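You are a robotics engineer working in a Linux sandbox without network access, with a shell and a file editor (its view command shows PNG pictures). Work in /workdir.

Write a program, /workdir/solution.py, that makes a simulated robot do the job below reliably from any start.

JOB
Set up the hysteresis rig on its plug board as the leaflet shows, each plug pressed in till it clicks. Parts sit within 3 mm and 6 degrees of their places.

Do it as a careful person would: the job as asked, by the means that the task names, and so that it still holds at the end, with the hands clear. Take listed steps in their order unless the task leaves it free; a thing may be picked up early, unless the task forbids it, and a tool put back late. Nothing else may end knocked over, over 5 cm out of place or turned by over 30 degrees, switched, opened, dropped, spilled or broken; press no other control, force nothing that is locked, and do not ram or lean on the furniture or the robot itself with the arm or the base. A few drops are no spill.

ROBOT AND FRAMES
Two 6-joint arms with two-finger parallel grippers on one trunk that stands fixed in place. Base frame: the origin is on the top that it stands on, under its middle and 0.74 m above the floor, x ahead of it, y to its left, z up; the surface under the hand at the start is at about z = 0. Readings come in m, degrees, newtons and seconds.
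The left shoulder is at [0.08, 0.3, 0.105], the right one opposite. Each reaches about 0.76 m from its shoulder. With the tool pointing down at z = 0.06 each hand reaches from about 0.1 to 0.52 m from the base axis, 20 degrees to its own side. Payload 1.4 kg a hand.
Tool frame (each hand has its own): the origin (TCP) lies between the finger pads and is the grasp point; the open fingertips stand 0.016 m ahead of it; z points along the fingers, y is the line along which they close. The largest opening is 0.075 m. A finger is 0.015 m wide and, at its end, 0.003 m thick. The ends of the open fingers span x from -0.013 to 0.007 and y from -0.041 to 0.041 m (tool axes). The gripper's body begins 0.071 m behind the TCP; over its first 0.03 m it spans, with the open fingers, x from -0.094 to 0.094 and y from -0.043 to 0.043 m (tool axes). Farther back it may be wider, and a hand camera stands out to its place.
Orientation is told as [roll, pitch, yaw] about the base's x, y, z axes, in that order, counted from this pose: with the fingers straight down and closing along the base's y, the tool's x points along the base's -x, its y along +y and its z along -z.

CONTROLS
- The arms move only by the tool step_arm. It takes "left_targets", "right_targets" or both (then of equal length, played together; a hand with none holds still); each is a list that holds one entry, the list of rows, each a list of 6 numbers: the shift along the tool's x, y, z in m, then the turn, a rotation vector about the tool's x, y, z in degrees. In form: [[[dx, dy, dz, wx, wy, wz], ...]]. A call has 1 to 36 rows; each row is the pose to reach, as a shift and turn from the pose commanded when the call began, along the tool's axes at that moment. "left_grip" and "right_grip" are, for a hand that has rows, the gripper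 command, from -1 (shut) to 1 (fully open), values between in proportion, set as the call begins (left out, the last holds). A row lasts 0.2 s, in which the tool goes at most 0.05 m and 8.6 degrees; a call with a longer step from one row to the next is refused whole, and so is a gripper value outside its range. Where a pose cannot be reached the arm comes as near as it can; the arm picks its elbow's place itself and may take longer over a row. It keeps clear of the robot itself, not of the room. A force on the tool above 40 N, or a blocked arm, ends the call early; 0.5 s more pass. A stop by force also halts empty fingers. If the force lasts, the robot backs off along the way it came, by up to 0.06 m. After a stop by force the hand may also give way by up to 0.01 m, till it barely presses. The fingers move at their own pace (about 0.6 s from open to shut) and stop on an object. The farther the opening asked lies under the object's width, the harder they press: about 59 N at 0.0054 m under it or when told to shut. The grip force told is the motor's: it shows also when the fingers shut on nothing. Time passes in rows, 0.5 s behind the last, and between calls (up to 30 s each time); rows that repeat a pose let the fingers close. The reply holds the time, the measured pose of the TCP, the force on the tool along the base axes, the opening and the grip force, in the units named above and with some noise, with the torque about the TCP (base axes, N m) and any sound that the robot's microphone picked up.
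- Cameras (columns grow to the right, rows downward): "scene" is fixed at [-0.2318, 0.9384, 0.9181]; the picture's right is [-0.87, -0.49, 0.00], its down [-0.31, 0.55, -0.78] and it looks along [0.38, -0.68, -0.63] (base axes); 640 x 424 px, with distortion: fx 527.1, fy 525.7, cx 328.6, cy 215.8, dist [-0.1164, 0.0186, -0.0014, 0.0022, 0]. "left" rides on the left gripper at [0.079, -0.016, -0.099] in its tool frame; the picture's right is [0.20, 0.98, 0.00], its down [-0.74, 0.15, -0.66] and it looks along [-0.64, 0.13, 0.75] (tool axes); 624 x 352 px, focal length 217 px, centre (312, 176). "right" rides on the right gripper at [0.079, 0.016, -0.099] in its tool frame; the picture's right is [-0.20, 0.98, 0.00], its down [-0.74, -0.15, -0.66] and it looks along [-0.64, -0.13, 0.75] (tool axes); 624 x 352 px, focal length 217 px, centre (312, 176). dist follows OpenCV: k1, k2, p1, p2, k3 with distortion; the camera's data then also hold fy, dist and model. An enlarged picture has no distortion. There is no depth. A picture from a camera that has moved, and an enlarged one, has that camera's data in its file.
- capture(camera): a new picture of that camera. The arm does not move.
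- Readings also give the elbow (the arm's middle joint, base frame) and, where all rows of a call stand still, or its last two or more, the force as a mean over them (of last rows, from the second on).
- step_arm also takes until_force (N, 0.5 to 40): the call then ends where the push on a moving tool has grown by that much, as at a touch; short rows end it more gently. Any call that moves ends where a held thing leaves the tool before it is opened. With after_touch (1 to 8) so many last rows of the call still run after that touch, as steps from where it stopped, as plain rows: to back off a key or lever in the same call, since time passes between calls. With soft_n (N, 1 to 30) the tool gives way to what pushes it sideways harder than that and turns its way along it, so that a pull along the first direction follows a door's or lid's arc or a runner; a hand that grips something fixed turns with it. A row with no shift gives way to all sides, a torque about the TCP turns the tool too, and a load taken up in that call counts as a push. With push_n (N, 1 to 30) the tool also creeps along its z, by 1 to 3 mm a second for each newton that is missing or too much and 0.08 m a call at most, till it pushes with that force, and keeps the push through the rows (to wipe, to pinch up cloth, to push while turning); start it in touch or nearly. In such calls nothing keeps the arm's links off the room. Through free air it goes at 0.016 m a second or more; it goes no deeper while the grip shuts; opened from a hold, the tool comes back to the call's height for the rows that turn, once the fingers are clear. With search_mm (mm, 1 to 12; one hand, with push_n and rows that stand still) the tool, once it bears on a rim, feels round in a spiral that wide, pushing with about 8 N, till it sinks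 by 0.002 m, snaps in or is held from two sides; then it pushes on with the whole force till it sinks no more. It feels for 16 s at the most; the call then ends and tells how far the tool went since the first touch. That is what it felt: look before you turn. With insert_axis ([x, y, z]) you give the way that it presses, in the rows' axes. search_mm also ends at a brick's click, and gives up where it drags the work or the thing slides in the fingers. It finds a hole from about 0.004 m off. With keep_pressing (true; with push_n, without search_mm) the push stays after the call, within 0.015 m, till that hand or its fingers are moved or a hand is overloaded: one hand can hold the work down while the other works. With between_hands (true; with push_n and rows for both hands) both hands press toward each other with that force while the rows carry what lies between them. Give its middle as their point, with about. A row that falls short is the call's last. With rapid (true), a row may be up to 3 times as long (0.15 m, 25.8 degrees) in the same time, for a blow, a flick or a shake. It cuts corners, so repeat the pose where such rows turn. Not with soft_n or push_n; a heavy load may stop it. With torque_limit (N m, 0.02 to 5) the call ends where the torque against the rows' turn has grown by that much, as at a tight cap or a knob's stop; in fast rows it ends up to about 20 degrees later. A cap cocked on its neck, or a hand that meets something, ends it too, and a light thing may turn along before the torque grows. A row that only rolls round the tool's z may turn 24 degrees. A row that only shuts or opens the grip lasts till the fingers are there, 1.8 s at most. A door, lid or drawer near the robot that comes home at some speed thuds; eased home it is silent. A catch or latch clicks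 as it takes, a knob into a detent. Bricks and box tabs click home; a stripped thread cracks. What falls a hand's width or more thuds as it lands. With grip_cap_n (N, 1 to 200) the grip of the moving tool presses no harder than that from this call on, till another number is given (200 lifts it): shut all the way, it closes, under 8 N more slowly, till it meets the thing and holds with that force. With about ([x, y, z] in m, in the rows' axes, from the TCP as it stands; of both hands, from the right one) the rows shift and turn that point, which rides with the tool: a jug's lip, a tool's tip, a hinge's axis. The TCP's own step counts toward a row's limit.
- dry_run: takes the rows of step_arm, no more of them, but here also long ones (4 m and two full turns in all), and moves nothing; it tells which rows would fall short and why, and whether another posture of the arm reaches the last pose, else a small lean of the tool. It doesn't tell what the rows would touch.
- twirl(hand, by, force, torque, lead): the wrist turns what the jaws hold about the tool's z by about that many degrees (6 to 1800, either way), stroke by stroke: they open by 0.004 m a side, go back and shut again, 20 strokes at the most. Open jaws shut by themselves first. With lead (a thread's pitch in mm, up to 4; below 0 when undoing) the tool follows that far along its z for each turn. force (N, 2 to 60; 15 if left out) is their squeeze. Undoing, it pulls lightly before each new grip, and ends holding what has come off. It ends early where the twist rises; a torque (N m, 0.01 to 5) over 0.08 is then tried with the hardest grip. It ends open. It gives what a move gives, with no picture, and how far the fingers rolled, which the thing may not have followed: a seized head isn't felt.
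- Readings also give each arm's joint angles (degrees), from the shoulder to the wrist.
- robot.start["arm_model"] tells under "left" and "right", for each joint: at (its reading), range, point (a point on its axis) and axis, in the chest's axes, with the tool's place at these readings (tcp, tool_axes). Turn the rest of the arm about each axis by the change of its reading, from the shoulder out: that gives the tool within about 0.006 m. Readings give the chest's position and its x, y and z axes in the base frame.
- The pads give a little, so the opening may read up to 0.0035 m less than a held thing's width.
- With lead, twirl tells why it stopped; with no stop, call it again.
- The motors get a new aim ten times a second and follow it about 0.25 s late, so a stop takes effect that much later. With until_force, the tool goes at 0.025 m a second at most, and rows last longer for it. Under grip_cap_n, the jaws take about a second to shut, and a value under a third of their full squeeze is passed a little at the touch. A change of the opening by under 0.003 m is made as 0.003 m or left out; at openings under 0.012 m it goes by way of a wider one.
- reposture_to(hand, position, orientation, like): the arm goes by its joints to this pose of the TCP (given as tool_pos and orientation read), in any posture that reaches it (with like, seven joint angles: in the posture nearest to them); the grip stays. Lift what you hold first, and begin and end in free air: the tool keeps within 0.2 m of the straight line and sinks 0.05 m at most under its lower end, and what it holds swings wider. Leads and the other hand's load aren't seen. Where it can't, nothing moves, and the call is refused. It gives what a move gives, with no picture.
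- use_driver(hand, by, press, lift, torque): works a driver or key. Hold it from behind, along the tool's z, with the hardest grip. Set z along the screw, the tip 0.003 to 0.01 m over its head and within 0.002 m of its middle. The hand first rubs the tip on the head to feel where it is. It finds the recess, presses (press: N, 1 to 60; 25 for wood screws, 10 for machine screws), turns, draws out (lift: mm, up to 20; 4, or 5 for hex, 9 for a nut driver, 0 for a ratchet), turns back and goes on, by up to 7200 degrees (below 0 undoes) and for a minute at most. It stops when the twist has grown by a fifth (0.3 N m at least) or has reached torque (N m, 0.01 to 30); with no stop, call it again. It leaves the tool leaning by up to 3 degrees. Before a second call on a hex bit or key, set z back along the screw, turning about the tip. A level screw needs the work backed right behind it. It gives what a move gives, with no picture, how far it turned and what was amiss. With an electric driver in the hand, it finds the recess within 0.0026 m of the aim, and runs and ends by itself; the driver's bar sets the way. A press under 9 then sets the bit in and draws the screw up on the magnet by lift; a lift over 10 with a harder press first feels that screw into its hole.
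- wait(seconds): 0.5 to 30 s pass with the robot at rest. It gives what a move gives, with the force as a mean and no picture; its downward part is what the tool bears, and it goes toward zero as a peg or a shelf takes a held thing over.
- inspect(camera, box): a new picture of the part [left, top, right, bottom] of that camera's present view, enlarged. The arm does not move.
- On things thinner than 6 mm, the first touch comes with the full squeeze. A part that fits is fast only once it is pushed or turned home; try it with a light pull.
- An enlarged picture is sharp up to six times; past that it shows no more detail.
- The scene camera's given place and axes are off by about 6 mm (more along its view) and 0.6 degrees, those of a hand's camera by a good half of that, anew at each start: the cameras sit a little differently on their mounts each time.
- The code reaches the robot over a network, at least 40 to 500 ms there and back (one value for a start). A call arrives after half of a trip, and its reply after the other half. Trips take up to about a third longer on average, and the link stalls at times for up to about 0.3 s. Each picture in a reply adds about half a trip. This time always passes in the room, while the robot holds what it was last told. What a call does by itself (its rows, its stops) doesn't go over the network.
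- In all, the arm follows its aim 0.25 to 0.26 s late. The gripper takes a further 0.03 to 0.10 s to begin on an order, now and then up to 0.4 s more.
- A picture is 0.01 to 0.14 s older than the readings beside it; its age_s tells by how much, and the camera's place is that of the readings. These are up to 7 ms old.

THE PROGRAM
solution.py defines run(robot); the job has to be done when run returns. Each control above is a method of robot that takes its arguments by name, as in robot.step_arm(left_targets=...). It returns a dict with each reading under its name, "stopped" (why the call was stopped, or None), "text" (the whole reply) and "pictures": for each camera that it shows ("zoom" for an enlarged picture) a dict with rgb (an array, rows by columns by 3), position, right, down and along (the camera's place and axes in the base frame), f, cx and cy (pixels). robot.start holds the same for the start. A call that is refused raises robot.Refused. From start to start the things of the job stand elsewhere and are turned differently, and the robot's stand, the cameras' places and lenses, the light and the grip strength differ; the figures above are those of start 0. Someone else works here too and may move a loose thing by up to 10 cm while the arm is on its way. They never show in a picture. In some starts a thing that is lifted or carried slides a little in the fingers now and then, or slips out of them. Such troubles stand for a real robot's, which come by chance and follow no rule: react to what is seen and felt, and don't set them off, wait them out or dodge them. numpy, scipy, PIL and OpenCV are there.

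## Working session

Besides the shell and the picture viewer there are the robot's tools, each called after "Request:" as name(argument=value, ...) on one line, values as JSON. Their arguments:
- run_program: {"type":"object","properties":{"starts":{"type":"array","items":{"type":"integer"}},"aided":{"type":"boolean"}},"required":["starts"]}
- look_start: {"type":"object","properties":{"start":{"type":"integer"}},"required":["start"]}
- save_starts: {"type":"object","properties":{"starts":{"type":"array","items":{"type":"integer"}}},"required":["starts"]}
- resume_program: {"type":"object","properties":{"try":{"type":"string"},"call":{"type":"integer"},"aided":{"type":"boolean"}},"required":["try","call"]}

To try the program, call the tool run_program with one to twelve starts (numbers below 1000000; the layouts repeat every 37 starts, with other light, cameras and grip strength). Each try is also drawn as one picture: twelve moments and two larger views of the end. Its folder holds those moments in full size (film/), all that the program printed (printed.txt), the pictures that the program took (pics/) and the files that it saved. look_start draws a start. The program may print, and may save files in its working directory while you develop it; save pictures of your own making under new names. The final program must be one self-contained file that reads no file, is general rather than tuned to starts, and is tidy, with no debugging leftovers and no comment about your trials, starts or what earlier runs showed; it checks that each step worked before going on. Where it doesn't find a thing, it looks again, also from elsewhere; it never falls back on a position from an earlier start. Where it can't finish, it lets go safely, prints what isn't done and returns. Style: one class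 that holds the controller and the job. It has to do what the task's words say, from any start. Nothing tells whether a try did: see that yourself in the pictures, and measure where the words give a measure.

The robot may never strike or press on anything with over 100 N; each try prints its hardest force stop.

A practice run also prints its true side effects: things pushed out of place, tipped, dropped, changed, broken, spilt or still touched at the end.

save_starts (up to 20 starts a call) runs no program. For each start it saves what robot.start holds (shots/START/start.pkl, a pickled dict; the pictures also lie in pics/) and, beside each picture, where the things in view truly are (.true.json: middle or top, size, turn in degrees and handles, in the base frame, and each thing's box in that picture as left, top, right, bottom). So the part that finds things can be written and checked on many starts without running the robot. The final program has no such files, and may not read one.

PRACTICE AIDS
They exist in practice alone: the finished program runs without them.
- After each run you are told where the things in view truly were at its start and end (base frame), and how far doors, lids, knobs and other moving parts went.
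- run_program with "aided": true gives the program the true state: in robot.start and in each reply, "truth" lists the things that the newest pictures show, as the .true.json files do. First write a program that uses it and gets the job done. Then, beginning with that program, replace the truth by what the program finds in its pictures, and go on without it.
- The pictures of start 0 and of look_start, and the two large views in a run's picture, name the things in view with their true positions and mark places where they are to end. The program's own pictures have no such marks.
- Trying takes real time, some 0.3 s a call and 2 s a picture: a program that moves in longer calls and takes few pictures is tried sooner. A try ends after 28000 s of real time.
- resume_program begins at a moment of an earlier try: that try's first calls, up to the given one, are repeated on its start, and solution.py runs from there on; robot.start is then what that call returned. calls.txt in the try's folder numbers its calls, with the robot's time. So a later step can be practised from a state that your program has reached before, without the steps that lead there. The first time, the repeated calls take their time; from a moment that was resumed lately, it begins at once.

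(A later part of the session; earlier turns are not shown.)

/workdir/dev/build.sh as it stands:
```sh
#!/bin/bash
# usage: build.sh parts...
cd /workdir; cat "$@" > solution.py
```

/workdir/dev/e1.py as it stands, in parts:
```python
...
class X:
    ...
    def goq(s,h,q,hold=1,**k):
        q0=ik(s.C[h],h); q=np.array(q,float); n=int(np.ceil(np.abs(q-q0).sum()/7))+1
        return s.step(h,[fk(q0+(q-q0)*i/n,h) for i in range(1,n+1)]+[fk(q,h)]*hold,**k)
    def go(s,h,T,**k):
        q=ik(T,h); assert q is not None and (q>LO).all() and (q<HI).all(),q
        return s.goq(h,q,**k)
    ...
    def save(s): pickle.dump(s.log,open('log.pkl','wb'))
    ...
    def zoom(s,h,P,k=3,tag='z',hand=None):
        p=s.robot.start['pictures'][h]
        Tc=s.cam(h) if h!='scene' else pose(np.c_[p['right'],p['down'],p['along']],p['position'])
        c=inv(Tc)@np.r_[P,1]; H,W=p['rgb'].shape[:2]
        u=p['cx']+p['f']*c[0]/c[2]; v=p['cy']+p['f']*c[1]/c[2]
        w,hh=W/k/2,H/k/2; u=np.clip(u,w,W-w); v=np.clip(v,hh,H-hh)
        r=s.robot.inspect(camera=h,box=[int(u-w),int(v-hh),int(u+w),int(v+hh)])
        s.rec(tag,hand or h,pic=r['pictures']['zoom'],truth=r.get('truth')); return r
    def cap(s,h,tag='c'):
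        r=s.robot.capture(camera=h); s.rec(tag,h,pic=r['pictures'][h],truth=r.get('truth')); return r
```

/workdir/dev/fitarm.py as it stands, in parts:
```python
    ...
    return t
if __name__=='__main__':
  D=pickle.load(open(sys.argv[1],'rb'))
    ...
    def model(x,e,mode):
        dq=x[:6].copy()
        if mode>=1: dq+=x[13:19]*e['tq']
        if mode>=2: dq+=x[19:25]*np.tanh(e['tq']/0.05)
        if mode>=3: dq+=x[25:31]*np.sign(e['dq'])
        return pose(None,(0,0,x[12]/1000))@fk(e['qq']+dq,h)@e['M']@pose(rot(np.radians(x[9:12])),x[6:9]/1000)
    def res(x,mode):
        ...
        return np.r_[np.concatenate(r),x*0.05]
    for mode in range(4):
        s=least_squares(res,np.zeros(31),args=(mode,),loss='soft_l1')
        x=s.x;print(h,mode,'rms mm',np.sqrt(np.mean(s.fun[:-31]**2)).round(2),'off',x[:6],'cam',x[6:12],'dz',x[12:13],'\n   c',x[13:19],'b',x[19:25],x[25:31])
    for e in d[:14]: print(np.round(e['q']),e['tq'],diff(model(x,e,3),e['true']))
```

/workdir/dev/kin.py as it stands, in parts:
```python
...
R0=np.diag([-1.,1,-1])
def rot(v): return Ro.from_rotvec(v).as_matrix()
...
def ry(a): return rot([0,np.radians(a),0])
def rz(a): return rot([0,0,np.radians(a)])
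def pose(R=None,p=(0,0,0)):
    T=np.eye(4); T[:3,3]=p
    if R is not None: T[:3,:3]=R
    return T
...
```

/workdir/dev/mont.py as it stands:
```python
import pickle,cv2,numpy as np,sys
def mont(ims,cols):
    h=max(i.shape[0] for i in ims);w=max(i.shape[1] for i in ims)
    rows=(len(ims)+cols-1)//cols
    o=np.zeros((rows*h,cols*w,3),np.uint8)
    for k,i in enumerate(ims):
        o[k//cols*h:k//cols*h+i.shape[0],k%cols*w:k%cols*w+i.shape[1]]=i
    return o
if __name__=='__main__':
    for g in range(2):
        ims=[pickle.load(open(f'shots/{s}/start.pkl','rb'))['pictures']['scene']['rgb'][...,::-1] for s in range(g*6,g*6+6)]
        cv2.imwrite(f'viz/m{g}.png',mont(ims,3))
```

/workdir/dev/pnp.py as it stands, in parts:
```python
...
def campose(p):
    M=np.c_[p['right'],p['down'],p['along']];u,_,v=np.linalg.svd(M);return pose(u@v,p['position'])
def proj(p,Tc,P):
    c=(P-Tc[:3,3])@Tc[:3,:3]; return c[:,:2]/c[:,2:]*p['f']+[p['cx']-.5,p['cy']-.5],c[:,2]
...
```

View /workdir/viz/a.png

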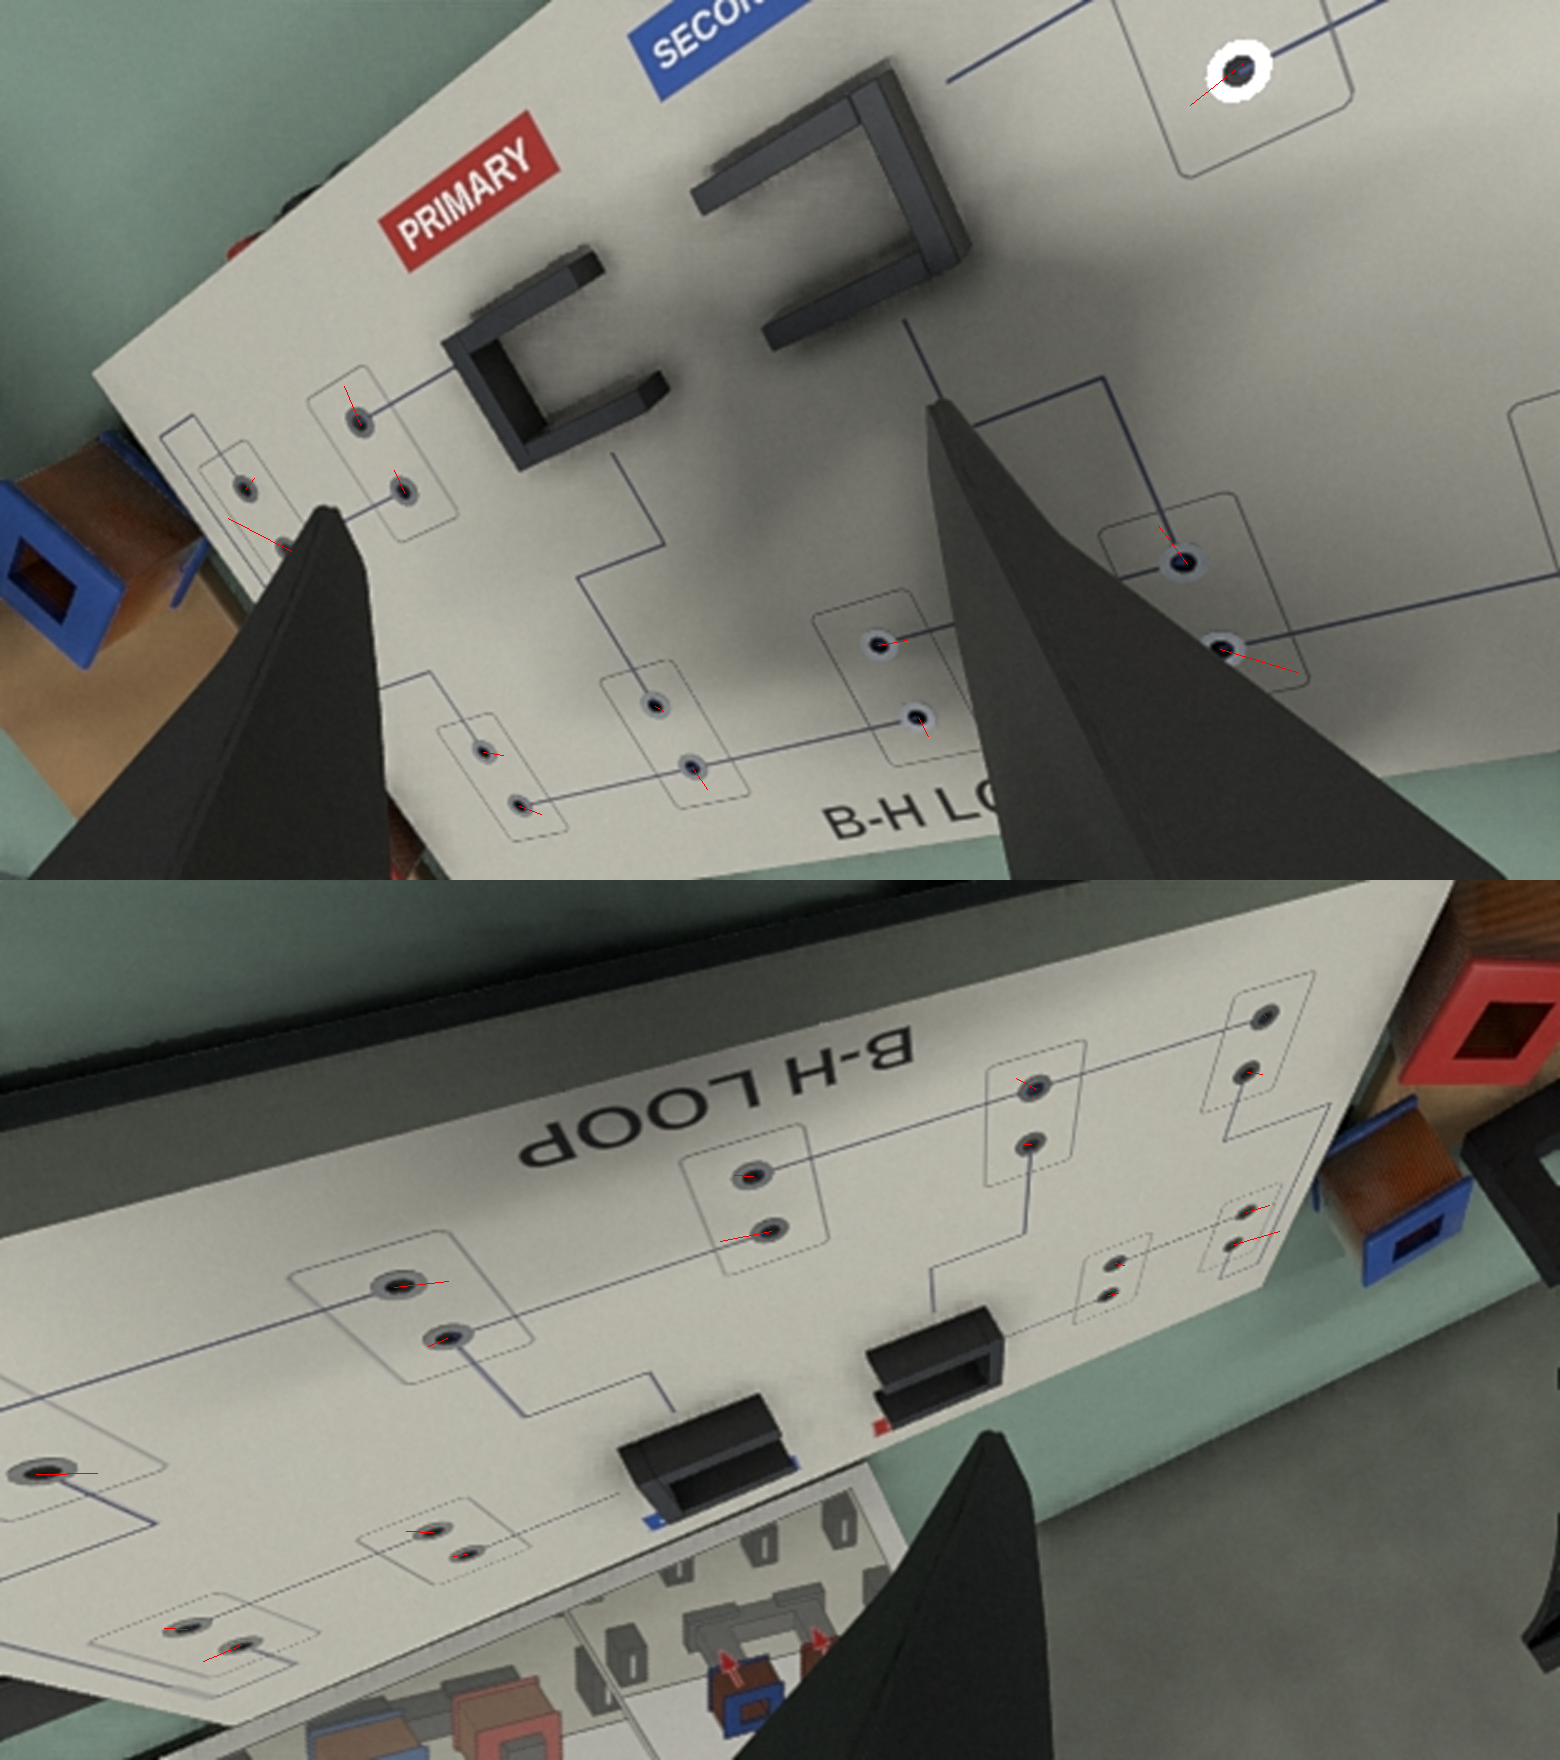

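```bash
cd /workdir; cat > dev/t1.py <<'E'
import sys,pickle,cv2
sys.path.insert(0,'/workdir/dev')
from kin import *
from scipy.optimize import least_squares
np.set_printoptions(suppress=True,linewidth=170,precision=4)
D=pickle.load(open('data/cal11.pkl','rb'))
for h in('right','left'):
  d=[e for e in D if e['h']==h]
  for mask in ([0,0,0,0,0,0],[1,0,0,0,0,0],[0,1,0,0,0,0],[0,1,1,1,0,0],[0,0,0,0,1,0],[0,0,0,0,0,1],[1,1,1,1,1,1]):
    def res(x):
        g=x[:6]*mask;r=[]
        for i,e in enumerate(d):
            y=x[6+6*i:12+6*i]
            T=e['true']@pose(rot(y[3:6]),y[:3]);P=e['P'].copy();P[:,0]+=(P[:,0]-.375)*g[0];c=(P-T[:3,3])@T[:3,:3]
            n=c[:,:2]/c[:,2:];n=n*(1+g[4]*(n**2).sum(1,keepdims=True))*[1,1+g[5]]
            r.append((n*e['f']*(1+g[1])+g[2:4]*e['f']+np.array(e['c'])-.5-e['uv']).ravel())
        return np.concatenate(r)
    s=least_squares(res,np.zeros(6+6*len(d)),loss='soft_l1',f_scale=.2,max_nfev=15)
    print(h,mask,np.sqrt(np.mean(s.fun**2)).round(3),np.median(abs(s.fun)).round(3),s.x[:6])
E
python3 dev/t1.py
```

```text
right [0, 0, 0, 0, 0, 0] 0.352 0.114 [-0.0007  0.      0.0194  0.0098  0.0014 -0.0181]
right [1, 0, 0, 0, 0, 0] 0.351 0.115 [-0.0009 -0.0082  0.0018  0.0026  0.0478 -0.0119]
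right [0, 1, 0, 0, 0, 0] 0.345 0.116 [ 0.0011 -0.0048  0.0495 -0.0307 -0.0003 -0.0293]
right [0, 1, 1, 1, 0, 0] 0.344 0.114 [ 0.0016 -0.0042  0.0002  0.0017  0.0089 -0.0487]
right [0, 0, 0, 0, 1, 0] 0.352 0.115 [-0.      0.0077 -0.0205  0.023  -0.0004 -0.0007]
right [0, 0, 0, 0, 0, 1] 0.353 0.116 [ 0.0022  0.0344  0.022   0.0205  0.0688 -0.0027]
right [1, 1, 1, 1, 1, 1] 0.339 0.116 [-0.0019 -0.005  -0.0012  0.0028 -0.0022 -0.0038]
left [0, 0, 0, 0, 0, 0] 0.422 0.165 [ 0.0086 -0.9656  0.0059 -0.0453  0.2298  0.101 ]
left [1, 0, 0, 0, 0, 0] 0.417 0.163 [ 0.004   0.2543  0.7087  0.4857 -0.3205  0.1444]
left [0, 1, 0, 0, 0, 0] 0.421 0.165 [ 0.0053  0.0036 -0.7252  0.0927 -0.4416 -0.5186]
left [0, 1, 1, 1, 0, 0] 0.417 0.165 [ 0.0578  0.006  -0.0018  0.0056  0.6813 -0.5473]
left [0, 0, 0, 0, 1, 0] 0.419 0.161 [ 0.0015  0.6674  0.4896 -0.351  -0.0043  0.466 ]
left [0, 0, 0, 0, 0, 1] 0.42 0.166 [ 0.0059  0.075   0.1648  0.6884 -0.0641  0.0033]
left [1, 1, 1, 1, 1, 1] 0.409 0.16 [ 0.0037  0.0034 -0.0024  0.0028 -0.0024  0.0028]
```

```bash
cd /workdir; python3 - <<'E'
import re
s=open('dev/fitarm.py').read()
s=s.replace("return pose(None,(0,0,x[12]/1000))@fk","return pose(rot(np.radians(x[33:36])*(mode>=4)),(x[31]/1000,x[32]/1000,x[12]/1000))@fk").replace("np.zeros(31)","np.zeros(36)").replace("[:-31]","[:-36]").replace("range(4):","range(5):").replace("x[12:13]","x[[31,32,12,33,34,35]]").replace("x*0.05]","x*W]").replace("if __name__","W=np.full(36,.05);W[6:9]=.3;W[9:12]=3\nif __name__").replace("model(x,e,3),e['true']))","model(x,e,4),e['true']))").replace("d[:14]","d[:8]")
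open('dev/fitarm.py','w').write(s)
E
python3 dev/fitarm.py data/cal11.pkl
```

```text
right 0 rms mm 0.96 off [ 0.47  0.83  0.19 -0.8   1.23  0.88] cam [ 0.51 -2.91 -1.32 -0.59 -0.22 -0.2 ] dz [-0.9  -0.18  2.26  0.    0.    0.  ] 
   c [-0.  0.  0. -0. -0.  0.] b [-0.  0. -0. -0.  0. -0.] [0. 0. 0. 0. 0. 0.]
right 1 rms mm 0.88 off [ 0.48 -0.03  0.27 -0.95  1.24  0.88] cam [ 0.6  -4.61  1.41 -0.49 -0.23 -0.18] dz [-0.7   0.09  3.44  0.    0.    0.  ] 
   c [-0.    0.05  0.05  0.36  0.82  7.99] b [ 0. -0. -0.  0.  0. -0.] [ 0. -0.  0.  0.  0.  0.]
right 2 rms mm 0.85 off [ 0.43  0.    0.25 -0.31  1.21  0.92] cam [ 0.49 -3.86  0.72 -0.47 -0.21 -0.16] dz [-0.75  0.55  3.03  0.    0.    0.  ] 
   c [-0.    0.05  0.02  0.33 -0.06  3.  ] b [ 0.    0.    0.25 -0.72  0.14  0.29] [ 0. -0.  0. -0.  0. -0.]
right 3 rms mm 0.82 off [ 0.45  0.06  0.23 -0.08  1.25  0.88] cam [ 0.51 -3.34  0.63 -0.43 -0.2  -0.17] dz [-1.09  0.24  2.96  0.    0.    0.  ] 
   c [ 0.    0.04  0.03  0.33 -0.13  1.21] b [ 0.    0.06  0.23 -1.04  0.15  0.23] [ 0.01 -0.   -0.03  0.02  0.05 -0.04]
right 4 rms mm 0.68 off [ 0.48  0.11  0.19 -0.76  1.17  0.91] cam [ 0.37 -3.57  1.21 -0.39 -0.19 -0.12] dz [-0.29  1.13 -2.49 -0.19 -1.08 -0.21] 
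   c [0.   0.05 0.03 0.36 0.03 3.74] b [ 0.    0.11  0.19 -0.31  0.16  0.03] [ 0.01  0.01 -0.01  0.01  0.05 -0.06]
[ 36. -18.  75.  74. -19. -98.] [0.   2.28 4.72 1.25 0.16 0.02] [ 0.68 -1.28  0.06  0.21  0.09 -0.13]
[ 77.  -1.  86.  60.  24. -78.] [ 0.    5.63  5.74  0.95 -0.18  0.02] [-1.06 -0.01 -0.4   0.05 -0.13  0.  ]
[43. 17. 42. 82. 13. 71.] [ 0.    7.02  4.64  1.02 -0.14 -0.02] [ 0.05  0.28 -2.51  0.13 -0.05  0.08]
[ 52. -14. 127.  28.  -3. -22.] [0.   4.08 6.05 1.05 0.04 0.01] [ 0.99  0.86  0.08 -0.11 -0.   -0.35]
[ 51.   1.  92.  60. -11. -43.] [0.   5.89 5.72 0.74 0.13 0.01] [-0.12  0.55  0.52 -0.07  0.04 -0.  ]
[ 51.  19.  91.  46.   4. 106.] [ 0.    8.41  5.74  0.7  -0.07 -0.01] [-2.55  0.16 -0.54  0.27 -0.44 -0.13]
[ 71.  -5.  81.  60.  15. -77.] [ 0.    5.    5.65  1.17 -0.1   0.02] [-0.26  0.65 -0.55  0.01 -0.12 -0.16]
[ 64.   9. 100.  42.  27. -52.] [ 0.    7.06  5.82  0.78 -0.23  0.  ] [-1.24  0.72  0.32 -0.01 -0.04  0.17]
left 0 rms mm 0.75 off [ 0.65  0.48  0.35 -2.54  2.25 -0.93] cam [-3.88 -0.87  7.66  0.02 -0.23 -0.06] dz [-7.59  1.92 -2.02  0.    0.    0.  ] 
   c [-0. -0.  0. -0. -0.  0.] b [-0. -0.  0.  0.  0.  0.] [0. 0. 0. 0. 0. 0.]
left 1 rms mm 0.67 off [ 0.61 -0.36  1.23 -2.57  2.23 -0.91] cam [-3.88 -0.14  7.6   0.12 -0.24 -0.09] dz [-5.63  0.5  -2.37  0.    0.    0.  ] 
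   c [-0.    0.05 -0.06 -0.01  0.43  3.1 ] b [-0.  0.  0.  0.  0.  0.] [-0. -0.  0.  0. -0.  0.]
left 2 rms mm 0.65 off [ 0.58 -0.13  0.41 -2.45  2.2  -0.89] cam [-3.64 -0.34  8.07  0.14 -0.27 -0.1 ] dz [-5.92  0.99 -2.58  0.    0.    0.  ] 
   c [-0.    0.05 -0.02 -0.01 -0.24 -4.14] b [ 0.   -0.13  0.41 -0.    0.15  0.39] [-0.  0.  0.  0. -0.  0.]
left 3 rms mm 0.61 off [ 0.6  -0.13  0.27 -2.25  2.18 -0.92] cam [-3.64 -0.21  7.65  0.15 -0.26 -0.09] dz [-6.06  0.73 -3.89  0.    0.    0.  ] 
   c [ 0.    0.04  0.   -0.08  0.01 -3.95] b [-0.   -0.13  0.27 -0.03  0.1   0.31] [-0.04 -0.01 -0.02 -0.01  0.06 -0.08]
left 4 rms mm 0.53 off [-0.32 -0.    0.26 -2.26  2.23 -0.89] cam [-3.66 -0.33  8.74  0.22 -0.26 -0.08] dz [-0.29 -0.76 -7.14 -0.04 -0.96  1.  ] 
   c [-0.    0.05  0.   -0.01  0.22 -6.46] b [-0.   -0.    0.26  0.    0.12  0.29] [-0.03 -0.01 -0.01 -0.01  0.04 -0.1 ]
[-44. -17.  82.  84. -18. -67.] [0.   2.33 4.76 0.84 0.19 0.02] [ 2.88 -0.13  0.42 -0.01  0.36  0.07]
[-18.   4.  88.  78.  24.  65.] [ 0.    5.79  5.21  0.26 -0.28 -0.01] [-1.34 -2.65 -0.43  0.38 -0.24  0.04]
[-47. -15. 112.  79.   9. -60.] [ 0.    3.07  5.12  0.09 -0.06 -0.  ] [-1.59 -2.65 -4.97 -0.35 -0.31  0.35]
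[-31. -10. 107.  74.  -4.  50.] [ 0.    3.88  5.27  0.24  0.02 -0.  ] [-0.52  0.83 -2.18 -0.08 -0.4  -0.21]
[-42.  41.  33.  85.  10.  71.] [ 0.   10.37  5.    0.58 -0.13 -0.01] [ 0.91 -2.56 -3.22  0.58 -0.06  0.26]
[-71. -15. 117.  45. -30.  83.] [ 0.    3.78  5.94  0.88  0.24 -0.02] [ 0.28 -0.09  0.12  0.06  0.01  0.07]
[-65.   6.  95.  65.  -7.  11.] [0.   6.26 5.42 0.36 0.07 0.  ] [-1.53  0.65 -2.18 -0.11 -0.45 -0.26]
[-41.   8. 100.  48.  -7.  59.] [ 0.    6.9   5.7   0.65  0.04 -0.01] [ 1.   -0.41  0.23  0.07  0.24 -0.11]
```

```bash
cd /workdir
cat > dev/x1.py <<'E'
def run(robot):
    x=X(robot); h='right'
    sp=np.array(robot.start['pictures']['scene']['position'])
    P=np.array([0.30,-0.30,0.13])
    x.goq('left',[20,0,95,80,0,0])
    def look(axis,sgn):
        v=sp-P-[0,0,0.05];v/=np.linalg.norm(v);z=np.array([0,0,-1.]);z-=v*(z@v);z/=np.linalg.norm(z)
        R=np.c_[np.cross(sgn*v,z),sgn*v,z] if axis=='y' else np.c_[sgn*v,np.cross(z,sgn*v),z]
        return pose(R,P)
    for ax,sg,g in(('y',-1,1),('y',-1,-1),('x',1,1),('x',1,-1),('x',-1,-0.3)):
        T=look(ax,sg);x.go(h,T,right_grip=g,hold=5)
        x.zoom('scene',(T@[0,0,-0.03,1])[:3],4.5,tag=ax,hand=h);x.zoom('scene',(T@[0,0,-0.1,1])[:3],1.6,tag=ax,hand=h)
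        x.cap(h)
    x.go(h,pose(R0,(0.3,-0.3,0.13)),right_grip=1)
    tr={t['name']:t for t in robot.start['truth']}
    for n in('ferrite core','red coil','ferrite yoke'):
        c=np.array(tr[n]['centre'])
        for d,yw,pt in(((-0.06,0.0),0,10),((-0.03,0.06),-50,10),((-0.03,-0.06),50,20)):
            T=pose(rz(yw)@ry(-pt)@R0,(c[0]+d[0],c[1]+d[1],0.115));x.go('left',T,hold=2);x.zoom('left',c,2.5,tag=n)
    x.save()
E
dev/build.sh dev/kin.py dev/e1.py dev/x1.py; cat shots/3/pics/000_scene.json
```

```text
{"position": [0.1225, -0.9654, 0.3596], "right": [0.9713, -0.2377, 0.0], "down": [-0.0724, -0.296, -0.9524], "along": [0.2264, 0.9251, -0.3048], "f": 527.1, "cx": 328.6, "cy": 215.8, "fy": 525.7, "dist": [-0.1164, 0.0186, -0.0014, 0.0022, 0], "model": "radial", "age_s": 0.131}
```

Request:
run_program(starts=[3], aided=true)

```text
start 3: the program ran to its end; ended at 80 s after 40 calls; force stops 0; side effects: none; picture: runs/008_start3/film.png
truly, at the start (base frame, m): plug board middle [0.358, -0.068, 0.019], turned -94.0 degrees; ferrite core middle [0.442, 0.164, 0.043], turned -36.0 degrees; red coil middle [0.356, 0.199, 0.028], turned -92.0 degrees; blue coil middle [0.461, 0.322, 0.026], turned -101.0 degrees; ferrite yoke middle [0.266, 0.221, 0.022], turned -33.0 degrees; fuse plug middle [0.355, -0.392, 0.027], turned -90.0 degrees; yellow resistor plug middle [0.289, -0.34, 0.027], turned -90.0 degrees; orange resistor plug middle [0.479, -0.43, 0.009], turned 160.0 degrees; capacitor plug middle [0.355, -0.288, 0.027], turned -90.0 degrees; link plug middle [0.289, -0.288, 0.027], turned -90.0 degrees; link plug middle [0.433, -0.458, 0.009], turned 10.0 degrees; link plug middle [0.355, -0.34, 0.027], turned -90.0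 degrees; link plug middle [0.421, -0.34, 0.027], turned -90.0 degrees; link plug middle [0.495, -0.335, 0.009], turned -116.0 degrees; plug block middle [0.355, -0.34, 0.01], turned -90.0 degrees; coil board middle [0.352, 0.242, 0.004], turned -92.0 degrees
truly, at the end (base frame, m): plug board middle [0.358, -0.068, 0.019], turned -94.0 degrees; ferrite core middle [0.442, 0.164, 0.043], turned -36.0 degrees; red coil middle [0.356, 0.199, 0.028], turned -92.0 degrees; blue coil middle [0.461, 0.322, 0.026], turned -101.0 degrees; ferrite yoke middle [0.266, 0.221, 0.022], turned -33.0 degrees; fuse plug middle [0.355, -0.392, 0.027], turned -90.0 degrees; yellow resistor plug middle [0.289, -0.34, 0.027], turned -90.0 degrees; orange resistor plug middle [0.479, -0.43, 0.009], turned 160.0 degrees; capacitor plug middle [0.355, -0.288, 0.027], turned -90.0 degrees; link plug middle [0.289, -0.288, 0.027], turned -90.0 degrees; link plug middle [0.433, -0.458, 0.009], turned 10.0 degrees; link plug middle [0.355, -0.34, 0.027], turned -90.0 degrees; link plug middle [0.421, -0.34, 0.027], turned -90.0 degrees; link plug middle [0.495, -0.335, 0.009], turned -116.0 degrees; plug block middle [0.355, -0.34, 0.01], turned -90.0 degrees; coil board middle [0.352, 0.242, 0.004], turned -92.0 degrees
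```

```bash
cd /workdir; cat > dev/t1.py <<'E'
import sys,pickle,cv2
sys.path.insert(0,'/workdir/dev')
from pnp import *
from mont import mont
L=pickle.load(open('runs/008_start3/log.pkl','rb'))
ims=[]
for k in (3,4,6,7,9,13):
    l=L[k];p=l['pic'];Tc=campose(p);S=4 if k%3==0 else 1.6
    xs=np.arange(-80,80,1/S) if k%3==0 else np.arange(-200,200,1/S)
    zs=np.arange(-100,30,1/S) if k%3==0 else np.arange(-295,30,1/S)
    X,Z=np.meshgrid(xs,zs);P=np.zeros((X.size,3));P[:,0 if l['tag']=='y' else 1]=X.ravel()/1000;P[:,2]=Z.ravel()/1000
    uv,_=proj(p,Tc,P@l['T'][:3,:3].T+l['T'][:3,3]);uv=uv.reshape(*X.shape,2).astype('f4')
    im=cv2.remap((255*(p['rgb'][...,::-1]/255)**.6).astype('u1'),uv[...,0],uv[...,1],cv2.INTER_CUBIC)
    st=10 if k%3==0 else 20
    for a in range(-200,200,st):
        u=int((a-xs[0])*S);cv2.line(im,(u,0),(u,8),(0,0,255));cv2.putText(im,str(a),(u-12,20),0,.33,(0,0,255))
        for b in range(-300,30,st): v=int((b-zs[0])*S);cv2.circle(im,(u,v),1,(0,255,255),-1);cv2.putText(im,str(b),(0,v+3),0,.33,(0,0,255))
    ims.append(im)
cv2.imwrite('viz/a.png',mont([ims[i] for i in(0,2,4,1,3,5)],3))
cv2.imwrite('viz/b.png',mont([(255*(l['pic']['rgb'][...,::-1]/255)**.7).astype('u1') for l in L[15:]],3))
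E
python3 dev/t1.py
```

```text
(no output)
```

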